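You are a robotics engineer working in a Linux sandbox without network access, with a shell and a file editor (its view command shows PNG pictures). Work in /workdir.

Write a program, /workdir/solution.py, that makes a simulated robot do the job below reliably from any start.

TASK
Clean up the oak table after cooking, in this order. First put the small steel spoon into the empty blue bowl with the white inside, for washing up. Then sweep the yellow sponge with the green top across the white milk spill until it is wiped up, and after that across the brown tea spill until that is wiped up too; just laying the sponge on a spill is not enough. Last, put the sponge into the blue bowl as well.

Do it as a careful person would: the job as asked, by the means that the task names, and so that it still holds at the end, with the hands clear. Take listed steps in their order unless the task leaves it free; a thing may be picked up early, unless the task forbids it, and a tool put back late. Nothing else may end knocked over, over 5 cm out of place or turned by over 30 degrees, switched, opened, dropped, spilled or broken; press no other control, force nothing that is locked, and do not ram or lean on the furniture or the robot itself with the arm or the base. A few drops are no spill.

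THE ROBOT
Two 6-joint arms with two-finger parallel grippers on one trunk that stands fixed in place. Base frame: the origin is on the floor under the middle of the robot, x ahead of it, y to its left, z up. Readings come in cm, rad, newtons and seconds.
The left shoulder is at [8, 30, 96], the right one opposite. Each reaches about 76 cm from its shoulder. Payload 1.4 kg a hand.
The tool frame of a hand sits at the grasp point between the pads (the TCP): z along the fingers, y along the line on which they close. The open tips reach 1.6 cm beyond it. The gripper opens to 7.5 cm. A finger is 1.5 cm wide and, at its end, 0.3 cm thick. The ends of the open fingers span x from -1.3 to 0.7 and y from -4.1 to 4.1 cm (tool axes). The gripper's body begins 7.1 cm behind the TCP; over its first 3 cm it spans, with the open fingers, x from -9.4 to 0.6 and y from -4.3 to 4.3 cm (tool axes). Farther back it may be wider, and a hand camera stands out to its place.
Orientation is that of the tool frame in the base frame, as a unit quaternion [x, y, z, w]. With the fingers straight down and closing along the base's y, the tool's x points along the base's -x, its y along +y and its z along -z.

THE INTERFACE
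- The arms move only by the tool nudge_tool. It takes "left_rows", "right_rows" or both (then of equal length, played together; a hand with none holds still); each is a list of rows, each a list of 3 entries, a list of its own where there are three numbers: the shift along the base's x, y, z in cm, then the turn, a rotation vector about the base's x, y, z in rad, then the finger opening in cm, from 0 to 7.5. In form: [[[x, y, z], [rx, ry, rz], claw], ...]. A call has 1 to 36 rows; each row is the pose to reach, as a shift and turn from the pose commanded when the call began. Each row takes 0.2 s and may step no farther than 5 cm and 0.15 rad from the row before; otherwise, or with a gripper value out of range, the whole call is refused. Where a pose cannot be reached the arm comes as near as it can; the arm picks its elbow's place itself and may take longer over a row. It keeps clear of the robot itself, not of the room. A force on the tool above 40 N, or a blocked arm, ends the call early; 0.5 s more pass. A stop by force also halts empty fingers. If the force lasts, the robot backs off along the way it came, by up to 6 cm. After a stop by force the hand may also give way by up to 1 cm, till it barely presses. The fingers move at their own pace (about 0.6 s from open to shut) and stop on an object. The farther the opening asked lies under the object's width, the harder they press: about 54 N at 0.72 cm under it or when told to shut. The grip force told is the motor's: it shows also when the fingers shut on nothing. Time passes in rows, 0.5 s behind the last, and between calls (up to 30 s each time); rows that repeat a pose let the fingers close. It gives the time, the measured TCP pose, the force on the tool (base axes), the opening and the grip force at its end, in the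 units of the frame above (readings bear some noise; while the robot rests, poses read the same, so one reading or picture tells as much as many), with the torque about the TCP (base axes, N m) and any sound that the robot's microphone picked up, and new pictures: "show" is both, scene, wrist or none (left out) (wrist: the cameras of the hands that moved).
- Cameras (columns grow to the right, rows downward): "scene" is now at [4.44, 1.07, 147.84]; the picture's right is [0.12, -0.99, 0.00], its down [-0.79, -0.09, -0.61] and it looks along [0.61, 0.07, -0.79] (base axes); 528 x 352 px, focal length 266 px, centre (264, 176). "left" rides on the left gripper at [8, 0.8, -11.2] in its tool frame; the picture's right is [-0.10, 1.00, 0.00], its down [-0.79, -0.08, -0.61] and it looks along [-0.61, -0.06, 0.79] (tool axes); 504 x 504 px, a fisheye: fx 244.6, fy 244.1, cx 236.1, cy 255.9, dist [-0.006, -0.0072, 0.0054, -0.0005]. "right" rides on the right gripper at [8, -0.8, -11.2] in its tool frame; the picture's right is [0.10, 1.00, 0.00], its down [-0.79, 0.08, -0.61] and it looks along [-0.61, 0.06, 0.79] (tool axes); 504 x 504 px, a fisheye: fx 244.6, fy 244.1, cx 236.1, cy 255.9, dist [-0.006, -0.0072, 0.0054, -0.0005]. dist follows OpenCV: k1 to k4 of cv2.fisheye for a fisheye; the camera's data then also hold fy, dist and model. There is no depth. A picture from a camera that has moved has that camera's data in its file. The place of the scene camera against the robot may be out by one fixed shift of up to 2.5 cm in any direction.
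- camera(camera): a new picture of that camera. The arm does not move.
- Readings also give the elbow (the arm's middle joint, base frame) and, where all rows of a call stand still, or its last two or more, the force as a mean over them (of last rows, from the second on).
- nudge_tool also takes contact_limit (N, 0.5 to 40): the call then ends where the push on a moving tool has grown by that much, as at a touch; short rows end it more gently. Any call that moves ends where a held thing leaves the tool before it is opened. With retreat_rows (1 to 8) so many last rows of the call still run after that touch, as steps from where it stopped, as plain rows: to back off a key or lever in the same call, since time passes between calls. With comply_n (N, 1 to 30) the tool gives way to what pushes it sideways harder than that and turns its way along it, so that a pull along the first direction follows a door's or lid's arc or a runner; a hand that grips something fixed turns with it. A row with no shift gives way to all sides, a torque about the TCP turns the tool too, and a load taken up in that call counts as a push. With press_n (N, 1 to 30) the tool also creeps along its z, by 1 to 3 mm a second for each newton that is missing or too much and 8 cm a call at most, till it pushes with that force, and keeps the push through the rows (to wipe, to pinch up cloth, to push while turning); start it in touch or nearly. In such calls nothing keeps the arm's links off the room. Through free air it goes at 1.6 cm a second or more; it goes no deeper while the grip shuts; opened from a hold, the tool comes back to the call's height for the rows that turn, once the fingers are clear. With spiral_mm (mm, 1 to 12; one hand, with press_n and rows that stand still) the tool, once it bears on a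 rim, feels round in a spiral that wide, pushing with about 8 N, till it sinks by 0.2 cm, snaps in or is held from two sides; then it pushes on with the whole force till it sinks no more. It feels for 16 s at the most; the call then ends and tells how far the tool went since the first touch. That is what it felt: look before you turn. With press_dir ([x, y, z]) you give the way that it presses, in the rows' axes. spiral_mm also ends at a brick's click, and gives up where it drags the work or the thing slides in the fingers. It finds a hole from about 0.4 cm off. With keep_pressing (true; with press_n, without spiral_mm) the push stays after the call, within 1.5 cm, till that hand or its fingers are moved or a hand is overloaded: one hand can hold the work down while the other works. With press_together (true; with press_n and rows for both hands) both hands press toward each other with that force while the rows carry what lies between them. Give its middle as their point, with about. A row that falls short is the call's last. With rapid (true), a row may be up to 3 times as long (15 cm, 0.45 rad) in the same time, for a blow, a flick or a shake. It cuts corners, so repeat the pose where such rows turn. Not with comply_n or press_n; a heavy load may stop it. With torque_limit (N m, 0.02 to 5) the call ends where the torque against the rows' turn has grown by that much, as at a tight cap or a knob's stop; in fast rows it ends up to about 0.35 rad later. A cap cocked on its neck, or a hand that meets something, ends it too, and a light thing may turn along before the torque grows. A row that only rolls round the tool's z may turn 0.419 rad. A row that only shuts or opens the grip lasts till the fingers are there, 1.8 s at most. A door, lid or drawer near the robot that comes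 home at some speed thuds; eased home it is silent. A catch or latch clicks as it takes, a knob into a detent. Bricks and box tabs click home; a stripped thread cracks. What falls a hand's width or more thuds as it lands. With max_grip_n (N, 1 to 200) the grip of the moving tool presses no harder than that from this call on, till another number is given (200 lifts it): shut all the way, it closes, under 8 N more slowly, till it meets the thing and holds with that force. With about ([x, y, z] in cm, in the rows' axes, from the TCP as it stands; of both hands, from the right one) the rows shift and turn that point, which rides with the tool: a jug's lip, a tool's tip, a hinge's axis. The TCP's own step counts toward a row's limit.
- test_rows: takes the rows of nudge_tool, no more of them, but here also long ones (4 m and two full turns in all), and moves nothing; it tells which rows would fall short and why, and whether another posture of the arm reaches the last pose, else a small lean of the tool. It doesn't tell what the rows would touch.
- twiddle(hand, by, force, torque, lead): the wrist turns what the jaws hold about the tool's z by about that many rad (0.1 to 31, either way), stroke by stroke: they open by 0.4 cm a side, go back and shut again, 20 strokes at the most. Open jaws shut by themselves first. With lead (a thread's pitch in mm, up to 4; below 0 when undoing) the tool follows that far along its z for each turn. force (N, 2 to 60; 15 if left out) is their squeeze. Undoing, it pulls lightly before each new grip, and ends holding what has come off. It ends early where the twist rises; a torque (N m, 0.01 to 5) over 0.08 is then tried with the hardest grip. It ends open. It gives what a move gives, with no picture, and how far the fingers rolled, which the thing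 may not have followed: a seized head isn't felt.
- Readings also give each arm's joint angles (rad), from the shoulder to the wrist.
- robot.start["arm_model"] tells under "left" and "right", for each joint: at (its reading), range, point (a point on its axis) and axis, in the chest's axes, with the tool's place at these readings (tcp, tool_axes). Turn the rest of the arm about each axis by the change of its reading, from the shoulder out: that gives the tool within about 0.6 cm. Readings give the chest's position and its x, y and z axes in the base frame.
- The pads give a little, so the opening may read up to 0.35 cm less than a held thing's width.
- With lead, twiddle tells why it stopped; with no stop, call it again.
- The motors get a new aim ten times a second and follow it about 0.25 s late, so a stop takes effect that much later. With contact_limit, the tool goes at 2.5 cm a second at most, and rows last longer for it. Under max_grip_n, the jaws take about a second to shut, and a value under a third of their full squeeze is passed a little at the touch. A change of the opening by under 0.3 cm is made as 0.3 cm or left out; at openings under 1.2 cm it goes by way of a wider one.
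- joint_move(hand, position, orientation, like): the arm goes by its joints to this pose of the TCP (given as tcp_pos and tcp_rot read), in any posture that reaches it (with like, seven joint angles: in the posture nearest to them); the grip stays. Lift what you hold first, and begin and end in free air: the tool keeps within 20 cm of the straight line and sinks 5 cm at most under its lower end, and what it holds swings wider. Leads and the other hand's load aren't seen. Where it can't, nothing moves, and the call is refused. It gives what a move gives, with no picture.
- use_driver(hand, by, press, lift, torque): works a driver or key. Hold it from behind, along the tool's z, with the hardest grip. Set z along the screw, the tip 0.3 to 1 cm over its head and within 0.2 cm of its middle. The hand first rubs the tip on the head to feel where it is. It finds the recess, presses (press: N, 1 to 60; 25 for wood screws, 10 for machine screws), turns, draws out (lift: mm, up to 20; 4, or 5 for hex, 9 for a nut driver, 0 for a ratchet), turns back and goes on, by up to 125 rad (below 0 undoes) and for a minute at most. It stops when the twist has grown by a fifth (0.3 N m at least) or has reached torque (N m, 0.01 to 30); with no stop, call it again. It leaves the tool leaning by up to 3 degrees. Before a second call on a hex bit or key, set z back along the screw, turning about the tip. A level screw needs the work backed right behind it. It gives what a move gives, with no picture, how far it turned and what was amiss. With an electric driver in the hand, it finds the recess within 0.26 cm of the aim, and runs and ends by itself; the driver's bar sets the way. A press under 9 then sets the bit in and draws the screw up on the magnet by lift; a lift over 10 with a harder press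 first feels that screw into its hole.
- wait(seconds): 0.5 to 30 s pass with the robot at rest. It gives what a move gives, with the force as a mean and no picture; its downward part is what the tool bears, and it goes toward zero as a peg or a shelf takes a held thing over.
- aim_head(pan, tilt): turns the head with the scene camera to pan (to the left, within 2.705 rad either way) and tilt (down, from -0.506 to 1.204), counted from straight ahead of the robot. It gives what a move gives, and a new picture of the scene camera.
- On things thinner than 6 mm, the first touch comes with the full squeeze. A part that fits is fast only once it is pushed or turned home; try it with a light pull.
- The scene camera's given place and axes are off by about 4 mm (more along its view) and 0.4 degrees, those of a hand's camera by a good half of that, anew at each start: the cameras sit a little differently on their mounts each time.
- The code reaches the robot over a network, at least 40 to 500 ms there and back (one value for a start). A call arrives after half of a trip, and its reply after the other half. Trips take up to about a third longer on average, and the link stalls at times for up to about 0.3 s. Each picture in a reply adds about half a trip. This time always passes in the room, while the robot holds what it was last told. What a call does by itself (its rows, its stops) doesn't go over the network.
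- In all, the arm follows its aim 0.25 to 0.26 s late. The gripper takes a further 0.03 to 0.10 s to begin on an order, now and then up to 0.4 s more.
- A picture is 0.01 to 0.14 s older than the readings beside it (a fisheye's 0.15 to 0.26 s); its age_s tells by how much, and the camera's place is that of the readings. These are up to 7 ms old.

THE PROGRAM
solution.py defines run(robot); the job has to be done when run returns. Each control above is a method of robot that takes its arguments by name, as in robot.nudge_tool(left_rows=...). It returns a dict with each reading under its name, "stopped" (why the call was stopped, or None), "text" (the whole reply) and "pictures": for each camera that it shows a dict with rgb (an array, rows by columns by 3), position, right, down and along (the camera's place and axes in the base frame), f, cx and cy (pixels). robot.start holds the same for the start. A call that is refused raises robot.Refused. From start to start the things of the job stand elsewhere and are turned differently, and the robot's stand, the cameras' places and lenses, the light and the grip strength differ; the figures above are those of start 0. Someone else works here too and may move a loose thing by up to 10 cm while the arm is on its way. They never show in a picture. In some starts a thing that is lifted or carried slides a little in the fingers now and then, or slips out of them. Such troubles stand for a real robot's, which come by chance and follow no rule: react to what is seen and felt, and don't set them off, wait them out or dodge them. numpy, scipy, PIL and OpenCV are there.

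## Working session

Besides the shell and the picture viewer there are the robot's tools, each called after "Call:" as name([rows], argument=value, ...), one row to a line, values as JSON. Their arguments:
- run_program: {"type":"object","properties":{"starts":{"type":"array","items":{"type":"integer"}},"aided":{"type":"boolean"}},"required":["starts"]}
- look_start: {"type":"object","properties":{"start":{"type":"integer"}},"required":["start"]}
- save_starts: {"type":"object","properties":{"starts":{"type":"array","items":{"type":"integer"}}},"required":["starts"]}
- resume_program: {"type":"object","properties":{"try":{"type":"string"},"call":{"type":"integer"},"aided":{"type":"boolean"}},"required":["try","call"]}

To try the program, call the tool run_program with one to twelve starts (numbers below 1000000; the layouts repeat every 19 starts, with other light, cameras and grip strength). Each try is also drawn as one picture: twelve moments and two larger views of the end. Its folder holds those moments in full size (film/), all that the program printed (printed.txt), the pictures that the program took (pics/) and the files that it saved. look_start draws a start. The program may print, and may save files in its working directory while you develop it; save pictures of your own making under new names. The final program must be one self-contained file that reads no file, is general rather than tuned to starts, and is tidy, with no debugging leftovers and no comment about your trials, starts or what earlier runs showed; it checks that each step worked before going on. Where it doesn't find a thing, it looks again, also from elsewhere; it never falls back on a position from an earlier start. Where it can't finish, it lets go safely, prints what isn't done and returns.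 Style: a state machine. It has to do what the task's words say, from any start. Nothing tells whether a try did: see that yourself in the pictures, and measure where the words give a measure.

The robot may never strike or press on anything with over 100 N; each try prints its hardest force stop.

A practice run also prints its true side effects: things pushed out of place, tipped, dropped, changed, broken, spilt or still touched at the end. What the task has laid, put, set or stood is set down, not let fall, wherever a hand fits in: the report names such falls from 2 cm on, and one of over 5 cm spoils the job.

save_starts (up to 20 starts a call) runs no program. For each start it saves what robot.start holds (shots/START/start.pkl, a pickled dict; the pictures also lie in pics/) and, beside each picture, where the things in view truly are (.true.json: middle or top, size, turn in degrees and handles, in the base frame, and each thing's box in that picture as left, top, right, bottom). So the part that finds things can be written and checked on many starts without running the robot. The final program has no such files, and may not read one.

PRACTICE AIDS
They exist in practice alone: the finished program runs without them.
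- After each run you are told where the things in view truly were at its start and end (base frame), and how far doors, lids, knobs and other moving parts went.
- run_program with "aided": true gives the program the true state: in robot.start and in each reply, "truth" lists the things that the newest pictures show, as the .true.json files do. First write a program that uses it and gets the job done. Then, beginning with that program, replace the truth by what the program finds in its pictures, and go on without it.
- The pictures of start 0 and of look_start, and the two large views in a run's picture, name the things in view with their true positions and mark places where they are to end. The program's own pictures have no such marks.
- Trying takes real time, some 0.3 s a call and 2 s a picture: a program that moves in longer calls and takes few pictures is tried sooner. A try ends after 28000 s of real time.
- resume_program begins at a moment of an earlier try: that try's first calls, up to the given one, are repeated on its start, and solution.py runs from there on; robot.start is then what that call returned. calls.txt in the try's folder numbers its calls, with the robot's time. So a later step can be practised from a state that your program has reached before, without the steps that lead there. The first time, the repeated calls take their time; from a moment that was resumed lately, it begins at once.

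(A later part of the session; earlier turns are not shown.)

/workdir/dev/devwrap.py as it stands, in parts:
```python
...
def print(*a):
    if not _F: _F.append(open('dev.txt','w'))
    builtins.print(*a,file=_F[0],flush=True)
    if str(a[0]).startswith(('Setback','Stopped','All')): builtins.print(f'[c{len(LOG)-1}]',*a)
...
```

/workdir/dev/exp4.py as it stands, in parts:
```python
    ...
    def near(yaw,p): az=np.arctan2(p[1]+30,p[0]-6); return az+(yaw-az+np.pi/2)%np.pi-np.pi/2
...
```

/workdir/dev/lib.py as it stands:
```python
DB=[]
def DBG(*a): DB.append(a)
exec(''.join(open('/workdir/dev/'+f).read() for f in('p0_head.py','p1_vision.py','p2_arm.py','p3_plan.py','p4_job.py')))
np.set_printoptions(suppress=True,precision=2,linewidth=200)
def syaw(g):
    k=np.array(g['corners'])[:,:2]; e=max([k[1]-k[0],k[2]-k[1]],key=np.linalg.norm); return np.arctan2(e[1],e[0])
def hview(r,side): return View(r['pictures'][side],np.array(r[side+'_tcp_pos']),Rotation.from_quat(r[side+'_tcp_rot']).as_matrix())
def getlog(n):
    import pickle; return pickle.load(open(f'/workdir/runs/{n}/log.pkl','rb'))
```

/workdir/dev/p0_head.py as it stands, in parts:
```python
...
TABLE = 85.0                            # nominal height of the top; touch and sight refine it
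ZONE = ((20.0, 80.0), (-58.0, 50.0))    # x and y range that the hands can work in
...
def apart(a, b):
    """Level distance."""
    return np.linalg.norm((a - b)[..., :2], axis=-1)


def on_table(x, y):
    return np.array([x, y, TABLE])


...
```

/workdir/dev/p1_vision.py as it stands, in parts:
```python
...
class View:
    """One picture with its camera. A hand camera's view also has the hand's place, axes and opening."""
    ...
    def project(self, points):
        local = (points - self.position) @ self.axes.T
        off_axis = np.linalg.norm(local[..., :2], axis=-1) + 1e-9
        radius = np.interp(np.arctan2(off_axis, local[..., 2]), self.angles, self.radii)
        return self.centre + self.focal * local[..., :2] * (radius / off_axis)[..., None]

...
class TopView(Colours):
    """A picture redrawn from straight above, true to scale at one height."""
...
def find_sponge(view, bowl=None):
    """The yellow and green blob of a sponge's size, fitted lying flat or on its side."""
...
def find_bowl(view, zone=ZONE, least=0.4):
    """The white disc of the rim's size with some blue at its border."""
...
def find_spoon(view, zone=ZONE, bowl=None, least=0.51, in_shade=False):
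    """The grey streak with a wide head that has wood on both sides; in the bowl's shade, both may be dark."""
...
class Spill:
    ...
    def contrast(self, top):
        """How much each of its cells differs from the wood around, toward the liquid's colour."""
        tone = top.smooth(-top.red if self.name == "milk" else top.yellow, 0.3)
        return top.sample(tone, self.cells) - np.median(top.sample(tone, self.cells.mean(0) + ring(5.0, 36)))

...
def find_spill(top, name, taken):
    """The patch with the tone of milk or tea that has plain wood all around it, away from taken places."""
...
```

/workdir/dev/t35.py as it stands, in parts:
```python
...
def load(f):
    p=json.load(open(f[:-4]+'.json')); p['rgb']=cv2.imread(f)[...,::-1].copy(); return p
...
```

Call:
run_program(starts=[113,114,115,116,117,118,119,120,121,123,124,125])

```text
start 113: the program ran to its end; ended at 313 s after 151 calls; force stops 0; side effects: none; picture: runs/060_start113/film.png
truly, at the start (base frame, cm): steel spice spoon middle [35.1, 4.2, 85.6], turned 78.0 degrees; cereal bowl middle [46.8, -42.5, 88.4], turned -61.0 degrees; sponge middle [47.6, -5.5, 86.6]; salt cup middle [65.6, 35.2, 86.8], turned -90.0 degrees; red chilli powder cup middle [69.0, 28.3, 86.8], turned -90.0 degrees; round steel masala box middle [71.1, 34.3, 86.7], turned -90.0 degrees; turmeric cup middle [69.8, 41.1, 86.8], turned -90.0 degrees; coriander powder cup middle [75.7, 29.6, 86.8], turned -90.0 degrees; dry mango powder cup middle [75.6, 37.0, 86.8], turned -90.0 degrees; long dried red chilli middle [73.9, -31.5, 85.5], turned -90.0 degrees; wooden tikki presser middle [68.0, -53.5, 90.8], turned -90.0 degrees
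truly, at the end (base frame, cm): steel spice spoon middle [49.5, -43.2, 89.6], turned -19.0 degrees; cereal bowl middle [46.8, -42.5, 88.4], turned -61.0 degrees; sponge middle [46.8, -42.5, 90.3]; salt cup middle [65.6, 35.2, 86.8], turned -90.0 degrees; wooden tikki presser middle [68.0, -53.5, 90.8], turned -90.0 degrees
All is done.

start 114: the program ran to its end; ended at 290 s after 149 calls; force stops 0; side effects: none; picture: runs/060_start114/film.png
truly, at the start (base frame, cm): steel spice spoon middle [43.5, 3.7, 85.6], turned 16.0 degrees; cereal bowl middle [50.5, -25.2, 88.4], turned -78.0 degrees; sponge middle [48.3, 24.6, 86.6]; salt cup middle [70.6, 45.2, 86.8], turned -90.0 degrees; red chilli powder cup middle [74.0, 38.3, 86.8], turned -90.0 degrees; round steel masala box middle [76.1, 44.3, 86.7], turned -90.0 degrees; turmeric cup middle [74.8, 51.1, 86.8], turned -90.0 degrees; coriander powder cup middle [80.7, 39.6, 86.8], turned -90.0 degrees; dry mango powder cup middle [80.6, 47.0, 86.8], turned -90.0 degrees; wooden tikki presser middle [73.0, -43.5, 90.8], turned -90.0 degrees
truly, at the end (base frame, cm): steel spice spoon middle [53.2, -24.6, 89.5], turned 13.0 degrees; cereal bowl middle [50.5, -25.2, 88.4], turned -78.0 degrees; sponge middle [50.4, -25.2, 90.4]
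All is done.

start 115: the program ran to its end; ended at 308 s after 146 calls; force stops 0; side effects: none; picture: runs/060_start115/film.png
truly, at the start (base frame, cm): steel spice spoon middle [42.8, -6.2, 85.6], turned -39.0 degrees; cereal bowl middle [51.2, -28.6, 88.4], turned -109.0 degrees; sponge middle [33.8, 10.6, 86.6]; salt cup middle [60.6, 40.2, 86.8], turned -90.0 degrees; red chilli powder cup middle [64.0, 33.3, 86.8], turned -90.0 degrees; round steel masala box middle [66.1, 39.3, 86.7], turned -90.0 degrees; turmeric cup middle [64.8, 46.1, 86.8], turned -90.0 degrees; coriander powder cup middle [70.7, 34.6, 86.8], turned -90.0 degrees; dry mango powder cup middle [70.6, 42.0, 86.8], turned -90.0 degrees; wooden tikki presser middle [63.0, -48.5, 90.8], turned -90.0 degrees; long dried red chilli middle [68.9, -26.5, 85.5], turned -90.0 degrees; hob's higher key middle [75.0, 57.5, 90.8], slid to -0.0 (shut 0.0, open 0.2)
truly, at the end (base frame, cm): steel spice spoon middle [54.0, -28.5, 89.6], turned 7.0 degrees; cereal bowl middle [51.2, -28.6, 88.4], turned -109.0 degrees; sponge middle [51.2, -28.6, 90.3]; salt cup middle [60.6, 40.2, 86.8], turned -90.0 degrees; wooden tikki presser middle [63.0, -48.5, 90.8], turned -90.0 degrees; turmeric cup middle [64.8, 46.1, 86.8], turned -90.0 degrees; red chilli powder cup middle [64.0, 33.3, 86.8], turned -90.0 degrees; round steel masala box middle [66.1, 39.3, 86.7], turned -90.0 degrees
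truly, parts that move: hob's higher key slides from 0 (shut) to 2 (open) mm: -0 at the start, -0 to -0 on the way, -0 at the end
All is done.

start 116: the program ran to its end; ended at 395 s after 186 calls; force stops 0; side effects: none; picture: runs/060_start116/film.png
truly, at the start (base frame, cm): steel spice spoon middle [42.7, -1.5, 85.6], turned -88.0 degrees; cereal bowl middle [54.5, -30.2, 88.4], turned 159.0 degrees; sponge middle [44.7, 24.4, 86.6]; wooden tikki presser middle [73.0, -43.5, 90.8], turned -90.0 degrees; long dried red chilli middle [78.9, -21.5, 85.5], turned -90.0 degrees; salt cup middle [70.6, 45.2, 86.8], turned -90.0 degrees; red chilli powder cup middle [74.0, 38.3, 86.8], turned -90.0 degrees
truly, at the end (base frame, cm): steel spice spoon middle [57.7, -30.2, 89.7], turned 1.0 degrees; cereal bowl middle [54.5, -30.2, 88.4], turned 159.0 degrees; sponge middle [54.7, -30.2, 90.2]
Setback: the spoon has moved.
All is done.

start 117: the program ran to its end; ended at 342 s after 152 calls; force stops 0; side effects: none; picture: runs/060_start117/film.png
truly, at the start (base frame, cm): steel spice spoon middle [50.9, -16.4, 85.6], turned -53.0 degrees; cereal bowl middle [51.2, -34.6, 88.4], turned -33.0 degrees; sponge middle [44.0, 5.8, 86.6]; salt cup middle [65.6, 40.2, 86.8], turned -90.0 degrees; red chilli powder cup middle [69.0, 33.3, 86.8], turned -90.0 degrees; round steel masala box middle [71.1, 39.3, 86.7], turned -90.0 degrees; turmeric cup middle [69.8, 46.1, 86.8], turned -90.0 degrees; coriander powder cup middle [75.7, 34.6, 86.8], turned -90.0 degrees; dry mango powder cup middle [75.6, 42.0, 86.8], turned -90.0 degrees; wooden tikki presser middle [68.0, -48.5, 90.8], turned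 -90.0 degrees; long dried red chilli middle [73.9, -26.5, 85.5], turned -90.0 degrees
truly, at the end (base frame, cm): steel spice spoon middle [53.4, -45.0, 89.6], turned -20.0 degrees; cereal bowl middle [50.5, -44.2, 88.4], turned -32.0 degrees; sponge middle [50.5, -44.2, 90.3]; salt cup middle [65.6, 40.2, 86.8], turned -90.0 degrees; wooden tikki presser middle [68.0, -48.5, 90.8], turned -90.0 degrees
All is done.

start 118: the program ran to its end; ended at 313 s after 147 calls; force stops 0; side effects: none; picture: runs/060_start118/film.png
truly, at the start (base frame, cm): steel spice spoon middle [38.1, -3.8, 85.6], turned -100.0 degrees; cereal bowl middle [51.9, -22.2, 88.4], turned -80.0 degrees; sponge middle [43.1, 15.6, 86.6]; salt cup middle [65.6, 45.2, 86.8], turned -90.0 degrees; red chilli powder cup middle [69.0, 38.3, 86.8], turned -90.0 degrees; round steel masala box middle [71.1, 44.3, 86.7], turned -90.0 degrees; turmeric cup middle [69.8, 51.1, 86.8], turned -90.0 degrees; coriander powder cup middle [75.7, 39.6, 86.8], turned -90.0 degrees; wooden tikki presser middle [68.0, -43.5, 90.8], turned -90.0 degrees; dry mango powder cup middle [75.6, 47.0, 86.8], turned -90.0 degrees; long dried red chilli middle [73.9, -21.5, 85.5], turned -90.0 degrees
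truly, at the end (base frame, cm): steel spice spoon middle [49.2, -22.8, 89.6], turned -168.0 degrees; cereal bowl middle [51.9, -22.2, 88.4], turned -80.0 degrees; sponge middle [52.4, -22.1, 90.5]; salt cup middle [65.6, 45.2, 86.8], turned -90.0 degrees; wooden tikki presser middle [68.0, -43.5, 90.8], turned -90.0 degrees; red chilli powder cup middle [69.0, 38.3, 86.8], turned -90.0 degrees
All is done.

start 119: the program ran to its end; ended at 344 s after 158 calls; force stops 0; side effects: none; picture: runs/060_start119/film.png
truly, at the start (base frame, cm): steel spice spoon middle [44.3, -17.2, 85.6], turned 145.0 degrees; cereal bowl middle [58.0, -35.8, 88.4], turned -55.0 degrees; sponge middle [40.1, 5.9, 86.6]; salt cup middle [65.6, 35.2, 86.8], turned -90.0 degrees; red chilli powder cup middle [69.0, 28.3, 86.8], turned -90.0 degrees; round steel masala box middle [71.1, 34.3, 86.7], turned -90.0 degrees; turmeric cup middle [69.8, 41.1, 86.8], turned -90.0 degrees; long dried red chilli middle [73.9, -31.5, 85.5], turned -90.0 degrees; coriander powder cup middle [75.7, 29.6, 86.8], turned -90.0 degrees; dry mango powder cup middle [75.6, 37.0, 86.8], turned -90.0 degrees; wooden tikki presser middle [68.0, -53.5, 90.8], turned -90.0 degrees
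truly, at the end (base frame, cm): steel spice spoon middle [55.3, -35.5, 89.5], turned 177.0 degrees; cereal bowl middle [58.0, -35.8, 88.4], turned -55.0 degrees; sponge middle [58.9, -35.6, 90.7]; salt cup middle [65.6, 35.2, 86.8], turned -90.0 degrees; wooden tikki presser middle [68.0, -53.5, 90.8], turned -90.0 degrees
All is done.

start 120: the program ran to its end; ended at 320 s after 160 calls; force stops 0; side effects: none; picture: runs/060_start120/film.png
truly, at the start (base frame, cm): steel spice spoon middle [39.1, -7.1, 85.6], turned -85.0 degrees; cereal bowl middle [55.9, -34.7, 88.4], turned -158.0 degrees; sponge middle [50.7, 5.2, 86.6]; salt cup middle [70.6, 40.2, 86.8], turned -90.0 degrees; red chilli powder cup middle [74.0, 33.3, 86.8], turned -90.0 degrees; wooden tikki presser middle [73.0, -48.5, 90.8], turned -90.0 degrees; round steel masala box middle [76.1, 39.3, 86.7], turned -90.0 degrees; long dried red chilli middle [78.9, -26.5, 85.5], turned -90.0 degrees; turmeric cup middle [74.8, 46.1, 86.8], turned -90.0 degrees; coriander powder cup middle [80.7, 34.6, 86.8], turned -90.0 degrees; dry mango powder cup middle [80.6, 42.0, 86.8], turned -90.0 degrees
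truly, at the end (base frame, cm): steel spice spoon middle [53.1, -34.1, 89.6], turned 171.0 degrees; cereal bowl middle [55.9, -34.7, 88.4], turned -158.0 degrees; sponge middle [56.6, -34.5, 90.6]
All is done.

start 121: the program ran to its end; ended at 335 s after 145 calls; force stops 0; side effects: none; picture: runs/060_start121/film.png
truly, at the start (base frame, cm): steel spice spoon middle [33.6, -15.2, 85.6], turned -82.0 degrees; cereal bowl middle [49.5, -13.8, 88.4], turned 71.0 degrees; sponge middle [40.4, 10.6, 86.6]; red chilli powder cup middle [64.0, 38.3, 86.8], turned -90.0 degrees; salt cup middle [60.6, 45.2, 86.8], turned -90.0 degrees; wooden tikki presser middle [63.0, -43.5, 90.8], turned -90.0 degrees; long dried red chilli middle [68.9, -21.5, 85.5], turned -90.0 degrees; round steel masala box middle [66.1, 44.3, 86.7], turned -90.0 degrees; coriander powder cup middle [70.7, 39.6, 86.8], turned -90.0 degrees; turmeric cup middle [64.8, 51.1, 86.8], turned -90.0 degrees; dry mango powder cup middle [70.6, 47.0, 86.8], turned -90.0 degrees; curled dried red chilli middle [79.3, -21.4, 85.7], turned -90.0 degrees; round wooden board middle [68.0, -61.0, 86.0], turned -70.0 degrees; boiled round knobbed arbi middle [77.5, 9.2, 88.4]; leaf-shaped steel bowl middle [78.0, 9.8, 87.6], turned -90.0 degrees; boiled oval cream arbi middle [80.3, 13.4, 87.1]
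truly, at the end (base frame, cm): steel spice spoon middle [47.0, -14.8, 89.5], turned -161.0 degrees; cereal bowl middle [49.5, -13.8, 88.4], turned 71.0 degrees; sponge middle [50.0, -13.6, 90.4]; salt cup middle [60.6, 45.2, 86.8], turned -90.0 degrees; wooden tikki presser middle [63.0, -43.5, 90.8], turned -90.0 degrees; red chilli powder cup middle [64.0, 38.3, 86.8], turned -90.0 degrees; turmeric cup middle [64.8, 51.1, 86.8], turned -90.0 degrees; round steel masala box middle [66.1, 44.3, 86.7], turned -90.0 degrees
All is done.

start 123: the program ran to its end; ended at 303 s after 149 calls; force stops 0; side effects: none; picture: runs/060_start123/film.png
truly, at the start (base frame, cm): steel spice spoon middle [34.1, -3.1, 85.6], turned -117.0 degrees; cereal bowl middle [52.0, -23.8, 88.4], turned 175.0 degrees; sponge middle [31.8, 11.8, 86.6]; red chilli powder cup middle [64.0, 38.3, 86.8], turned -90.0 degrees; salt cup middle [60.6, 45.2, 86.8], turned -90.0 degrees; round steel masala box middle [66.1, 44.3, 86.7], turned -90.0 degrees; coriander powder cup middle [70.7, 39.6, 86.8], turned -90.0 degrees; turmeric cup middle [64.8, 51.1, 86.8], turned -90.0 degrees; dry mango powder cup middle [70.6, 47.0, 86.8], turned -90.0 degrees; wooden tikki presser middle [63.0, -43.5, 90.8], turned -90.0 degrees; long dried red chilli middle [68.9, -21.5, 85.5], turned -90.0 degrees; boiled plump grey arbi middle [74.7, 8.4, 86.7]; boiled round knobbed arbi middle [77.5, 9.2, 88.4]; leaf-shaped steel bowl middle [78.0, 9.8, 87.6], turned -90.0 degrees; boiled oval cream arbi middle [80.3, 13.4, 87.1]; boiled long tapered arbi middle [79.6, 11.0, 86.5]
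truly, at the end (base frame, cm): steel spice spoon middle [49.2, -24.3, 89.6], turned -163.0 degrees; cereal bowl middle [52.0, -23.8, 88.4], turned 175.0 degrees; sponge middle [52.7, -23.9, 90.5]; salt cup middle [60.6, 45.2, 86.8], turned -90.0 degrees; wooden tikki presser middle [63.0, -43.5, 90.8], turned -90.0 degrees; red chilli powder cup middle [64.0, 38.3, 86.8], turned -90.0 degrees; turmeric cup middle [64.8, 51.1, 86.8], turned -90.0 degrees; round steel masala box middle [66.1, 44.3, 86.7], turned -90.0 degrees
truly, parts that move: hob's higher key slides from 0 (shut) to 2 (open) mm: -0 at the start, -0 to -0 on the way, -0 at the end
Setback: the spoon has moved.
All is done.

start 124: the program ran to its end; ended at 297 s after 141 calls; force stops 0; side effects: none; picture: runs/060_start124/film.png
truly, at the start (base frame, cm): steel spice spoon middle [34.8, -5.5, 85.6], turned 153.0 degrees; cereal bowl middle [47.7, -29.1, 88.4], turned -7.0 degrees; sponge middle [37.8, 17.4, 86.6]; red chilli powder cup middle [64.0, 38.3, 86.8], turned -90.0 degrees; salt cup middle [60.6, 45.2, 86.8], turned -90.0 degrees; round steel masala box middle [66.1, 44.3, 86.7], turned -90.0 degrees; coriander powder cup middle [70.7, 39.6, 86.8], turned -90.0 degrees; turmeric cup middle [64.8, 51.1, 86.8], turned -90.0 degrees; wooden tikki presser middle [63.0, -43.5, 90.8], turned -90.0 degrees; dry mango powder cup middle [70.6, 47.0, 86.8], turned -90.0 degrees; long dried red chilli middle [68.9, -21.5, 85.5], turned -90.0 degrees; boiled stubby yellow arbi middle [74.6, 11.2, 86.6]; boiled plump grey arbi middle [74.7, 8.4, 86.7]; boiled round knobbed arbi middle [77.5, 9.2, 88.4]; leaf-shaped steel bowl middle [78.0, 9.8, 87.6], turned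 -90.0 degrees; boiled oval cream arbi middle [80.3, 13.4, 87.1]
truly, at the end (base frame, cm): steel spice spoon middle [45.0, -29.1, 89.5], turned -178.0 degrees; cereal bowl middle [47.7, -29.1, 88.4], turned -7.0 degrees; sponge middle [48.2, -29.1, 90.5]; salt cup middle [60.6, 45.2, 86.8], turned -90.0 degrees; wooden tikki presser middle [63.0, -43.5, 90.8], turned -90.0 degrees; red chilli powder cup middle [64.0, 38.3, 86.8], turned -90.0 degrees; turmeric cup middle [64.8, 51.1, 86.8], turned -90.0 degrees; round steel masala box middle [66.1, 44.3, 86.7], turned -90.0 degrees
All is done.

start 125: the program ran to its end; ended at 286 s after 155 calls; force stops 0; side effects: none; picture: runs/060_start125/film.png
truly, at the start (base frame, cm): steel spice spoon middle [42.1, 4.5, 85.5], turned 180.0 degrees; cereal bowl middle [51.4, -23.5, 88.4], turned -18.0 degrees; sponge middle [51.4, 16.9, 86.6]; red chilli powder cup middle [74.0, 48.3, 86.8], turned -90.0 degrees; salt cup middle [70.6, 55.2, 86.8], turned -90.0 degrees; wooden tikki presser middle [73.0, -33.5, 90.8], turned -90.0 degrees; round steel masala box middle [76.1, 54.3, 86.7], turned -90.0 degrees
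truly, at the end (base frame, cm): steel spice spoon middle [48.7, -23.8, 89.5], turned -169.0 degrees; cereal bowl middle [51.4, -23.5, 88.4], turned -18.0 degrees; sponge middle [52.1, -23.6, 90.6]
All is done.
```

```bash
cd /workdir/dev; export OMP_NUM_THREADS=1; cat fe.py; cat t42.py; python3 t42.py '060_*'; python3 fe.py '060_*'
```

```text
# first and last survey pictures of tries of the final build
import glob,sys,cv2,numpy as np
ims=[]
for pat in sys.argv[1:]:
  for d in sorted(glob.glob('/workdir/runs/'+pat)):
    S=[f for f in sorted(glob.glob(d+'/pics/*_scene.png')) if '/000_' not in f]
    if not S: continue
    for f in (S[0],S[-1]):
        im=cv2.resize(cv2.imread(f)[85:235,150:400],None,fx=1.5,fy=1.5,interpolation=cv2.INTER_CUBIC); cv2.putText(im,d.split('_')[-1]+' '+f.split('/')[-1][:3],(2,12),0,0.45,(0,255,255)); ims.append(im)
while len(ims)%4: ims.append(ims[0]*0)
cv2.imwrite('/tmp/a.png',np.vstack([np.hstack(ims[k:k+4]) for k in range(0,len(ims),4)]))
from t35 import *
import sys
for d in sorted(x for p in sys.argv[1:] for x in glob.glob('/workdir/runs/'+p)):
    S=[f for f in sorted(glob.glob(d+'/pics/*_scene.png')) if '/000_' not in f]
    if not S: continue
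    v=View(load(S[0])); b=find_bowl(v).thing; s=find_sponge(v).thing; o=find_spoon(v,ZONE,b).thing
    top=TopView(v,TABLE); sp=[find_spill(top,k,[(b.at,10),(s.at,6),(o.at,6)]) for k in SPILLS]; out=[]
    for f in S[1:]:
        v=View(load(f)); top=TopView(v,TABLE); bb=find_bowl(v,around(b.at,16))
        out.append(f"{f.split('/')[-1][:3]}:{sp[0].contrast(top).max()/sp[0].depth:.2f}/{sp[1].contrast(top).max()/sp[1].depth:.2f}"+(f' b{apart(bb.thing.at,b.at):.1f}' if bb and apart(bb.thing.at,b.at)>1 else ''))
    print(d.split('_')[-1],*out)
start113 041:1.00/1.06 101:0.14/0.79 151:0.14/0.14 180:0.13/0.13
start114 039:1.02/1.08 094:0.13/0.91 147:0.12/0.12 176:0.13/0.09
start115 038:1.03/0.83 093:0.12/0.86 145:2.44/0.19 177:0.11/0.18
start116 018:1.00/1.08 050:1.00/1.12 085:1.00/1.11 137:0.11/1.17 192:0.11/0.13 222:0.11/0.10
start117 042:1.02/1.12 b9.5 099:0.12/1.09 b9.5 153:0.09/0.18 b9.4 184:0.12/0.16 b9.0
start118 039:1.01/1.03 094:0.15/0.85 150:0.17/0.17 179:0.14/0.19
start119 041:1.00/1.03 104:0.15/0.81 160:0.13/0.11 191:0.16/0.16
start120 044:1.04/1.02 104:0.13/0.89 162:0.14/0.12 192:0.14/0.15
start121 037:1.01/1.08 091:0.08/0.83 147:0.08/0.20 177:0.08/0.18
start123 017:1.03/1.13 050:1.03/1.02 101:0.12/0.80 150:0.09/0.11 178:0.13/0.13
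start124 038:1.01/1.19 091:0.13/0.87 142:0.12/0.25 171:0.13/0.25
start125 039:0.97/1.13 097:0.14/0.90 154:0.10/0.05 185:0.12/0.05
```

View /tmp/a.png

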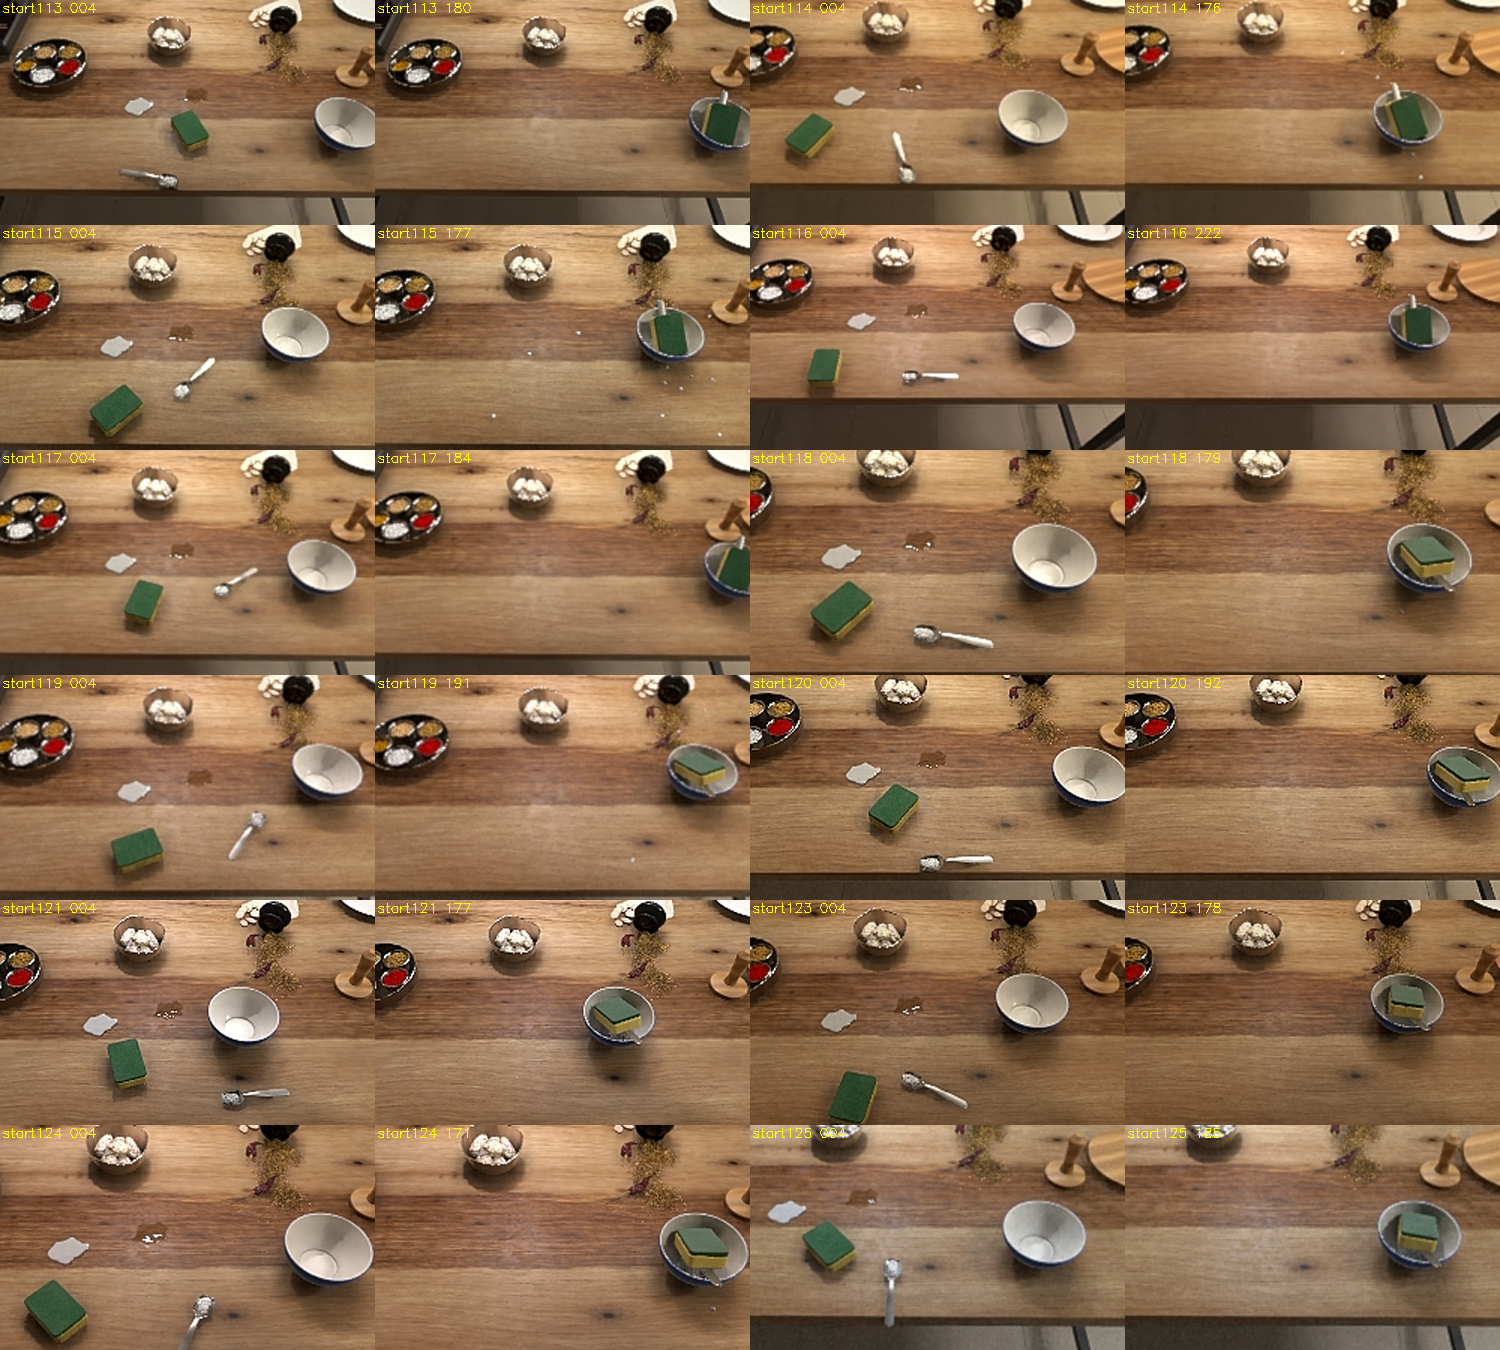

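```bash
cd /workdir/dev; export OMP_NUM_THREADS=1; cat > t116.py <<'E'
from t35 import *
import sys
ims=[]
for d in sorted(x for p in sys.argv[1:] for x in glob.glob('/workdir/runs/'+p)):
    S=[f for f in sorted(glob.glob(d+'/pics/*_scene.png')) if '/000_' not in f]
    v=View(load(S[0])); b=find_bowl(v).thing; s=find_sponge(v).thing; o=find_spoon(v,ZONE,b).thing
    top=TopView(v,TABLE); sp=find_spill(top,'tea',[(b.at,10),(s.at,6),(o.at,6)]); col=[]
    for f in S[-4:-1]:
        p=load(f); v=View(p); x,y=np.meshgrid(np.arange(7,-7,-.07),np.arange(7,-7,-.07),indexing='ij'); u,w=np.moveaxis(v.project(sp.at+np.stack([x,y,0*x],-1)).astype(np.float32),-1,0)
        im=cv2.remap(np.ascontiguousarray(p['rgb'][...,::-1]),u,w,cv2.INTER_CUBIC); cv2.putText(im,d.split('_')[-1][5:]+' '+f.split('/')[-1][:3],(2,12),0,0.45,(0,255,255)); col.append(im)
    ims.append(np.vstack(col))
cv2.imwrite('/tmp/a.png',np.hstack(ims))
E
python3 t116.py '060_start11[3-9]' 060_start123
```

```text
(no output)
```

View /tmp/a.png

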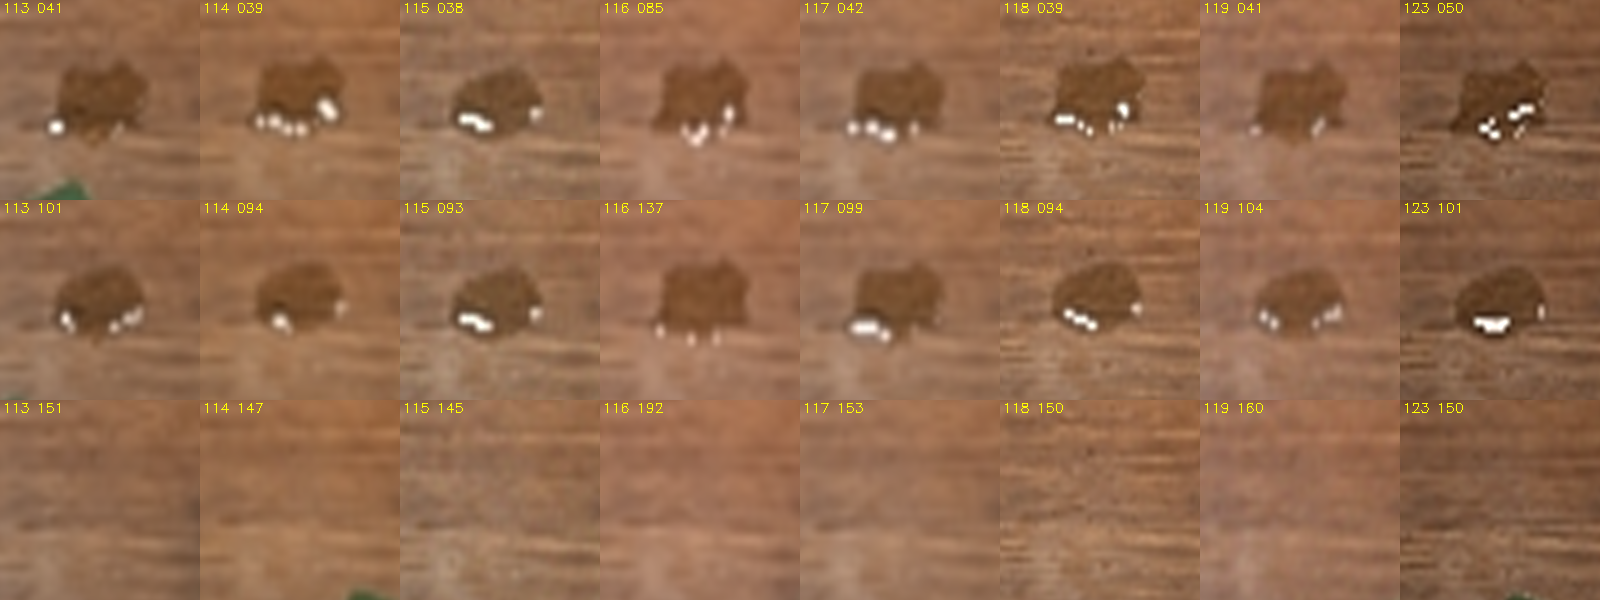

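```bash
cd /workdir/dev; export OMP_NUM_THREADS=1; cat > t117.py <<'E'
from lib import *
import glob
from multiprocessing import Pool
cv2.setNumThreads(1)
def one(d):
    n=d.split('/')[-1]
    try: L=getlog(n)
    except Exception: return
    R={}; T={}; sp=None; out=[]; near=[]; wiped=0; prev=''; other=[]
    for i,(tag,r) in enumerate(L):
        R.update(r)
        for t in r.get('truth') or []: T[t['name']]=t
        p=(r.get('pictures') or {}).get('scene')
        if p and tag=='survey' and prev!='s':
            v=View(p); top=TopView(v,TABLE)
            if sp is None:
                if 'sponge' not in T: return
                try: b=find_bowl(v).thing; s=find_sponge(v).thing; o=find_spoon(v,ZONE,b).thing
                except Exception: return
                sp=find_spill(top,'tea',[(b.at,10),(s.at,6),(o.at,6)]); tea=sp.at+on_table(*T['sponge']['centre'][:2])-s.at; first=sp.contrast(top)
            else:
                c=sp.contrast(top); out.append(f"{np.percentile(c,95)/np.percentile(first,95):.2f}/{c.mean()/first.mean():.2f}")
                if near: return (min(near),n,round(min(other),1),out)
        prev='s' if p and tag=='survey' else ''
        if sp is not None and 'left_tcp_pos' in r:
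            for side in('left','right'):
                q=np.array(r[side+'_tcp_pos'])
                if tag=='wipe' and q[2]<88: near.append(round(float(apart(q,tea)),1))
                elif q[2]<92: other.append(float(apart(q,tea)))
R=[r for r in Pool(2).map(one,sorted(glob.glob('/workdir/runs/04[0-9]_*')+glob.glob('/workdir/runs/05[78]*')),2) if r]
for r in sorted(R): print(*r)
E
python3 t117.py
```

```text
3.5 044_start245 6.1 ['0.85/0.93', '0.99/1.10', '0.99/1.07', '0.98/1.00', '1.06/1.04', '0.69/0.56', '0.11/-0.01']
9.7 058_start249 9.7 ['0.95/0.93', '0.98/0.97', '0.97/0.93', '0.98/0.96', '0.81/0.86']
10.5 044_start244 9.7 ['0.96/0.97', '1.00/1.05', '0.79/1.02']
10.6 057_start244 10.0 ['0.98/1.03', '1.03/1.11', '0.81/1.08']
10.9 044_start241 11.1 ['1.03/1.00', '0.82/0.62']
10.9 044_start246 10.7 ['1.01/1.01', '0.77/0.55']
11.1 044_start247 10.5 ['1.15/1.21', '1.21/1.42']
11.3 057_start246 10.8 ['1.01/1.02', '1.04/1.06', '1.01/1.04', '1.02/1.05', '0.83/0.59']
11.4 044_start208 11.0 ['0.96/0.99', '0.82/0.49']
12.0 044_start228 11.3 ['0.98/1.01', '1.01/1.01', '1.07/1.06']
12.1 058_start250 13.1 ['0.98/0.98', '0.98/0.96', '0.96/0.97', '0.71/0.51']
13.8 057_start245 7.6 ['0.75/0.61', '0.89/0.70', '0.89/0.70', '0.84/0.66', '0.82/0.67', '0.74/0.69', '0.77/0.66', '0.78/0.64']
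13.8 058_start245 10.3 ['0.75/0.60', '0.74/0.57', '0.88/0.63', '0.74/0.62']
14.0 044_start207 8.2 ['0.73/0.57', '0.74/0.55', '0.99/0.98']
14.1 058_start243 13.3 ['1.09/1.05', '1.03/1.01', '1.03/1.00', '0.74/0.49']
16.1 044_start240 18.3 ['1.03/0.99', '1.00/1.00', '0.79/0.60']
17.1 058_start223 14.6 ['0.94/0.92', '0.72/0.46', '0.79/0.55', '0.76/0.51', '0.80/0.54']
17.5 057_start242 18.5 ['1.01/0.91', '0.99/0.95', '0.73/0.58']
17.6 044_start248 13.0 ['0.79/0.55', '0.81/0.55']
17.7 044_start242 19.2 ['0.98/1.00', '0.88/0.68']
17.8 044_start243 19.8 ['1.08/1.07', '0.77/0.51']
19.0 057_start243 17.5 ['1.07/1.02', '1.06/0.97', '0.75/0.49']
```

```bash
cd /workdir/dev; grep -v '^    c\|  # ' ../runs/044_start245/dev.txt | cut -c1-200 | grep 'STATE wipe\|spills\|Setback\|hold\|All\|Stopped\|DROP'; grep -A12 'STATE wipe' ../runs/044_start245/dev.txt | cut -c1-150 | head -40
```

```text
  spills {'milk': array([64.4 , 13.23]), 'tea': array([68.6 , -2.95])} left {'milk': [], 'tea': []} drift [0. 0.]
  hold spoon right turn 0.0 lean 45 along -4.6 skew 0.0 Hold False
Setback: the spoon has moved.
  spills {'milk': array([64.4 , 13.23]), 'tea': array([68.6 , -2.95])} left {'milk': [], 'tea': []} drift [0. 0.]
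  hold spoon right turn 0.0 lean 40 along 2.3 skew -0.3 Hold False
Setback: the spoon no longer lies well for this hold.
  spills {'milk': array([64.4 , 13.23]), 'tea': array([68.6 , -2.95])} left {'milk': [], 'tea': []} drift [0. 0.]
  hold spoon right turn 0.0 lean 35 along 2.3 skew 0.0 Hold False
Setback: the spoon slipped out of the right hand.
  spills {'milk': array([64.4 , 13.23]), 'tea': array([68.6 , -2.95])} left {'milk': [], 'tea': []} drift [-1.77 -0.44]
  hold spoon right turn 0.0 lean 35 along 2.3 skew 0.0 Hold False
  spills {'milk': array([64.4 , 13.23]), 'tea': array([68.6 , -2.95])} left {'milk': [], 'tea': []} drift [-1.91  0.04]
  hold spoon right turn 0.0 lean 20 along 2.3 skew 0.0 Hold True
  spills {'milk': array([64.4 , 13.23]), 'tea': array([68.6 , -2.95])} left {'milk': [], 'tea': []} drift [-1.91  0.2 ]
  hold sponge left turn 3.1 lean 40 along 0.0 skew 0.0 Hold True
STATE wipe call 95 milk
  spills {'milk': array([64.5 , 14.25]), 'tea': array([68.6 , -2.95])} left {'milk': [0.09000000357627869], 'tea': []} drift [-2.04 -0.12]
  hold sponge right turn 3.1 lean 45 along 0.0 skew 0.0 Hold True
STATE wipe call 140 tea
  spills {'milk': array([64.5 , 14.25]), 'tea': array([68.75, -5.5 ])} left {'milk': [0.09000000357627869], 'tea': [0.17000000178813934]} drift [-2.2  -0.07]
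  hold sponge right turn 0.0 lean 35 along 0.0 skew 0.0 Hold True
  spills {'milk': array([64.5 , 14.25]), 'tea': array([68.75, -5.5 ])} left {'milk': [0.09000000357627869], 'tea': [0.17000000178813934]} drift [-2.2  -0.07]
All is done.
STATE wipe call 95 milk
    c96 t236.2 l n14 d[23.4 18.1 -0.3] -> [61.28 21.21 92.48] h-10 l42 F[-4.7, 0.2, -0.8] j1.29 op4.84 g5.2  
    c97 t237.6 l n2 d[-0.1  0.2 -1.2] -> [61.22 21.28 91.22] h-10 l40 F[-3.4, 0.3, 0.1] j1.28 op4.84 g5.2  
    c98 t238.9 l n2 d[-0.   0.1 -1.7] -> [61.34 21.28 89.98] h-10 l40 F[-0.4, -0.7, 2.4] j1.31 op4.84 g5.2  
    c99 t241.4 l n8 P d[0 0 0] -> [61.47 21.29 88.47] h-10 l41 F[-2.0, -0.9, 3.1] j1.35 op4.84 g5.8  
    c100 t248.3 l n30 P d[0.2 1.1 0. ] -> [62.85 19.91 88.18] h-13 l45 F[-0.2, -2.6, 4.8] j1.38 op3.74 g7.8  
    c101 t249.8 l n3 d[0.  0.  3.2] -> [62.03 21.4  88.46] h-11 l42 F[-0.5, -0.7, -1.9] j1.34 op3.74 g8.4  
    c102 t251.3 l n3 d[0.  0.  2.4] -> [61.09 22.09 89.27] h-11 l38 F[5.7, -1.3, -2.5] j1.29 op3.74 g8.4  
    c103 t252.6 l n2 d[0.  0.  1.6] -> [61.14 22.17 90.85] h-10 l38 F[-4.9, 0.5, -4.1] j1.24 op3.74 g8.1  
    c104 t254.9 l n7 d[ -4.5 -13.1   0.4] -> [56.67  9.45 91.62] h-10 l40 F[4.2, -2.5, -0.7] j1.33 op3.74 g7.6  
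    c105 t256.2 l n2 d[-0.1 -0.3 -1. ] -> [56.73  9.32 91.12] h-10 l41 F[3.9, -1.6, 1.5] j1.35 op3.74 g8.2  
    c106 t257.5 l n2 d[-0.1 -0.2 -1.6] -> [56.76  9.04 90.52] h-10 l41 F[0.7, 0.5, 2.4] j1.38 op3.74 g7.4  
    c107 t260.0 l n8 P d[0 0 0] -> [56.9   8.99 88.77] h-10 l42 F[-0.1, 0.1, 1.7] j1.43 op3.74 g8.6  
--
STATE wipe call 140 tea
    c141 t340.5 r n13 d[13.5 -7.8  0.3] -> [61.31  1.98 92.09] h20 l46 F[-8.5, -4.3, -2.1] j0.69 op5.28 g4.6  
    c142 t342.0 r n3 d[-0.1 -0.3 -1.4] -> [61.17  1.61 90.66] h20 l45 F[5.0, 2.5, 1.9] j0.73 op5.28 g4.9  
    c143 t343.4 r n2 d[ 0.3  0.2 -1.7] -> [61.53  1.81 89.42] h20 l46 F[5.0, 4.0, 1.3] j0.75 op5.28 g4.8  
    c144 t345.9 r n8 P d[0 0 0] -> [61.8   1.94 87.62] h20 l46 F[8.2, 5.0, 3.6] j0.81 op5.28 g5.5  
    c145 t352.8 r n30 P d[-0.3  0.7  0. ] -> [63.81  0.7  87.4 ] h17 l50 F[-5.3, -7.0, 4.5] j0.86 op4.58 g6.4  
    c146 t354.6 r n5 d[0.  0.  3.2] -> [61.94  2.09 87.79] h20 l47 F[-9.1, -6.2, -0.1] j0.79 op4.61 g6.5  
    c147 t356.5 r n5 d[0.  0.  2.3] -> [61.5   2.05 89.29] h20 l45 F[-6.3, -4.9, -1.3] j0.72 op4.58 g6.7  
    c148 t360.6 r n16 d[ 0.9 -9.9  1.4] -> [62.1  -7.46 90.03] h20 l44 F[4.4, 2.4, 0.5] j1.09 op4.58 g6.5  
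    c149 t362.1 r n2 d[ 0.3 -0.4 -1.1] -> [62.48 -7.85 89.12] h20 l45 F[8.1, 4.2, 0.1] j1.14 op4.58 g5.6  
    c150 t364.7 r n8 P d[0 0 0] -> [62.69 -7.85 87.86] h20 l47 F[-0.4, -0.1, 1.2] j1.19 op4.58 g6.5  
    c151 t371.6 r n30 P d[ 0.3 -0.7  0. ] -> [63.26 -4.57 87.28] h25 l52 F[1.5, 5.9, 5.9] j1.22 op4.18 g6.3  
    c152 t373.1 r n3 d[0.  0.  3.2] -> [63.22 -6.94 87.48] h22 l49 F[1.0, 1.9, -0.7] j1.20 op4.21 g7.9  
```

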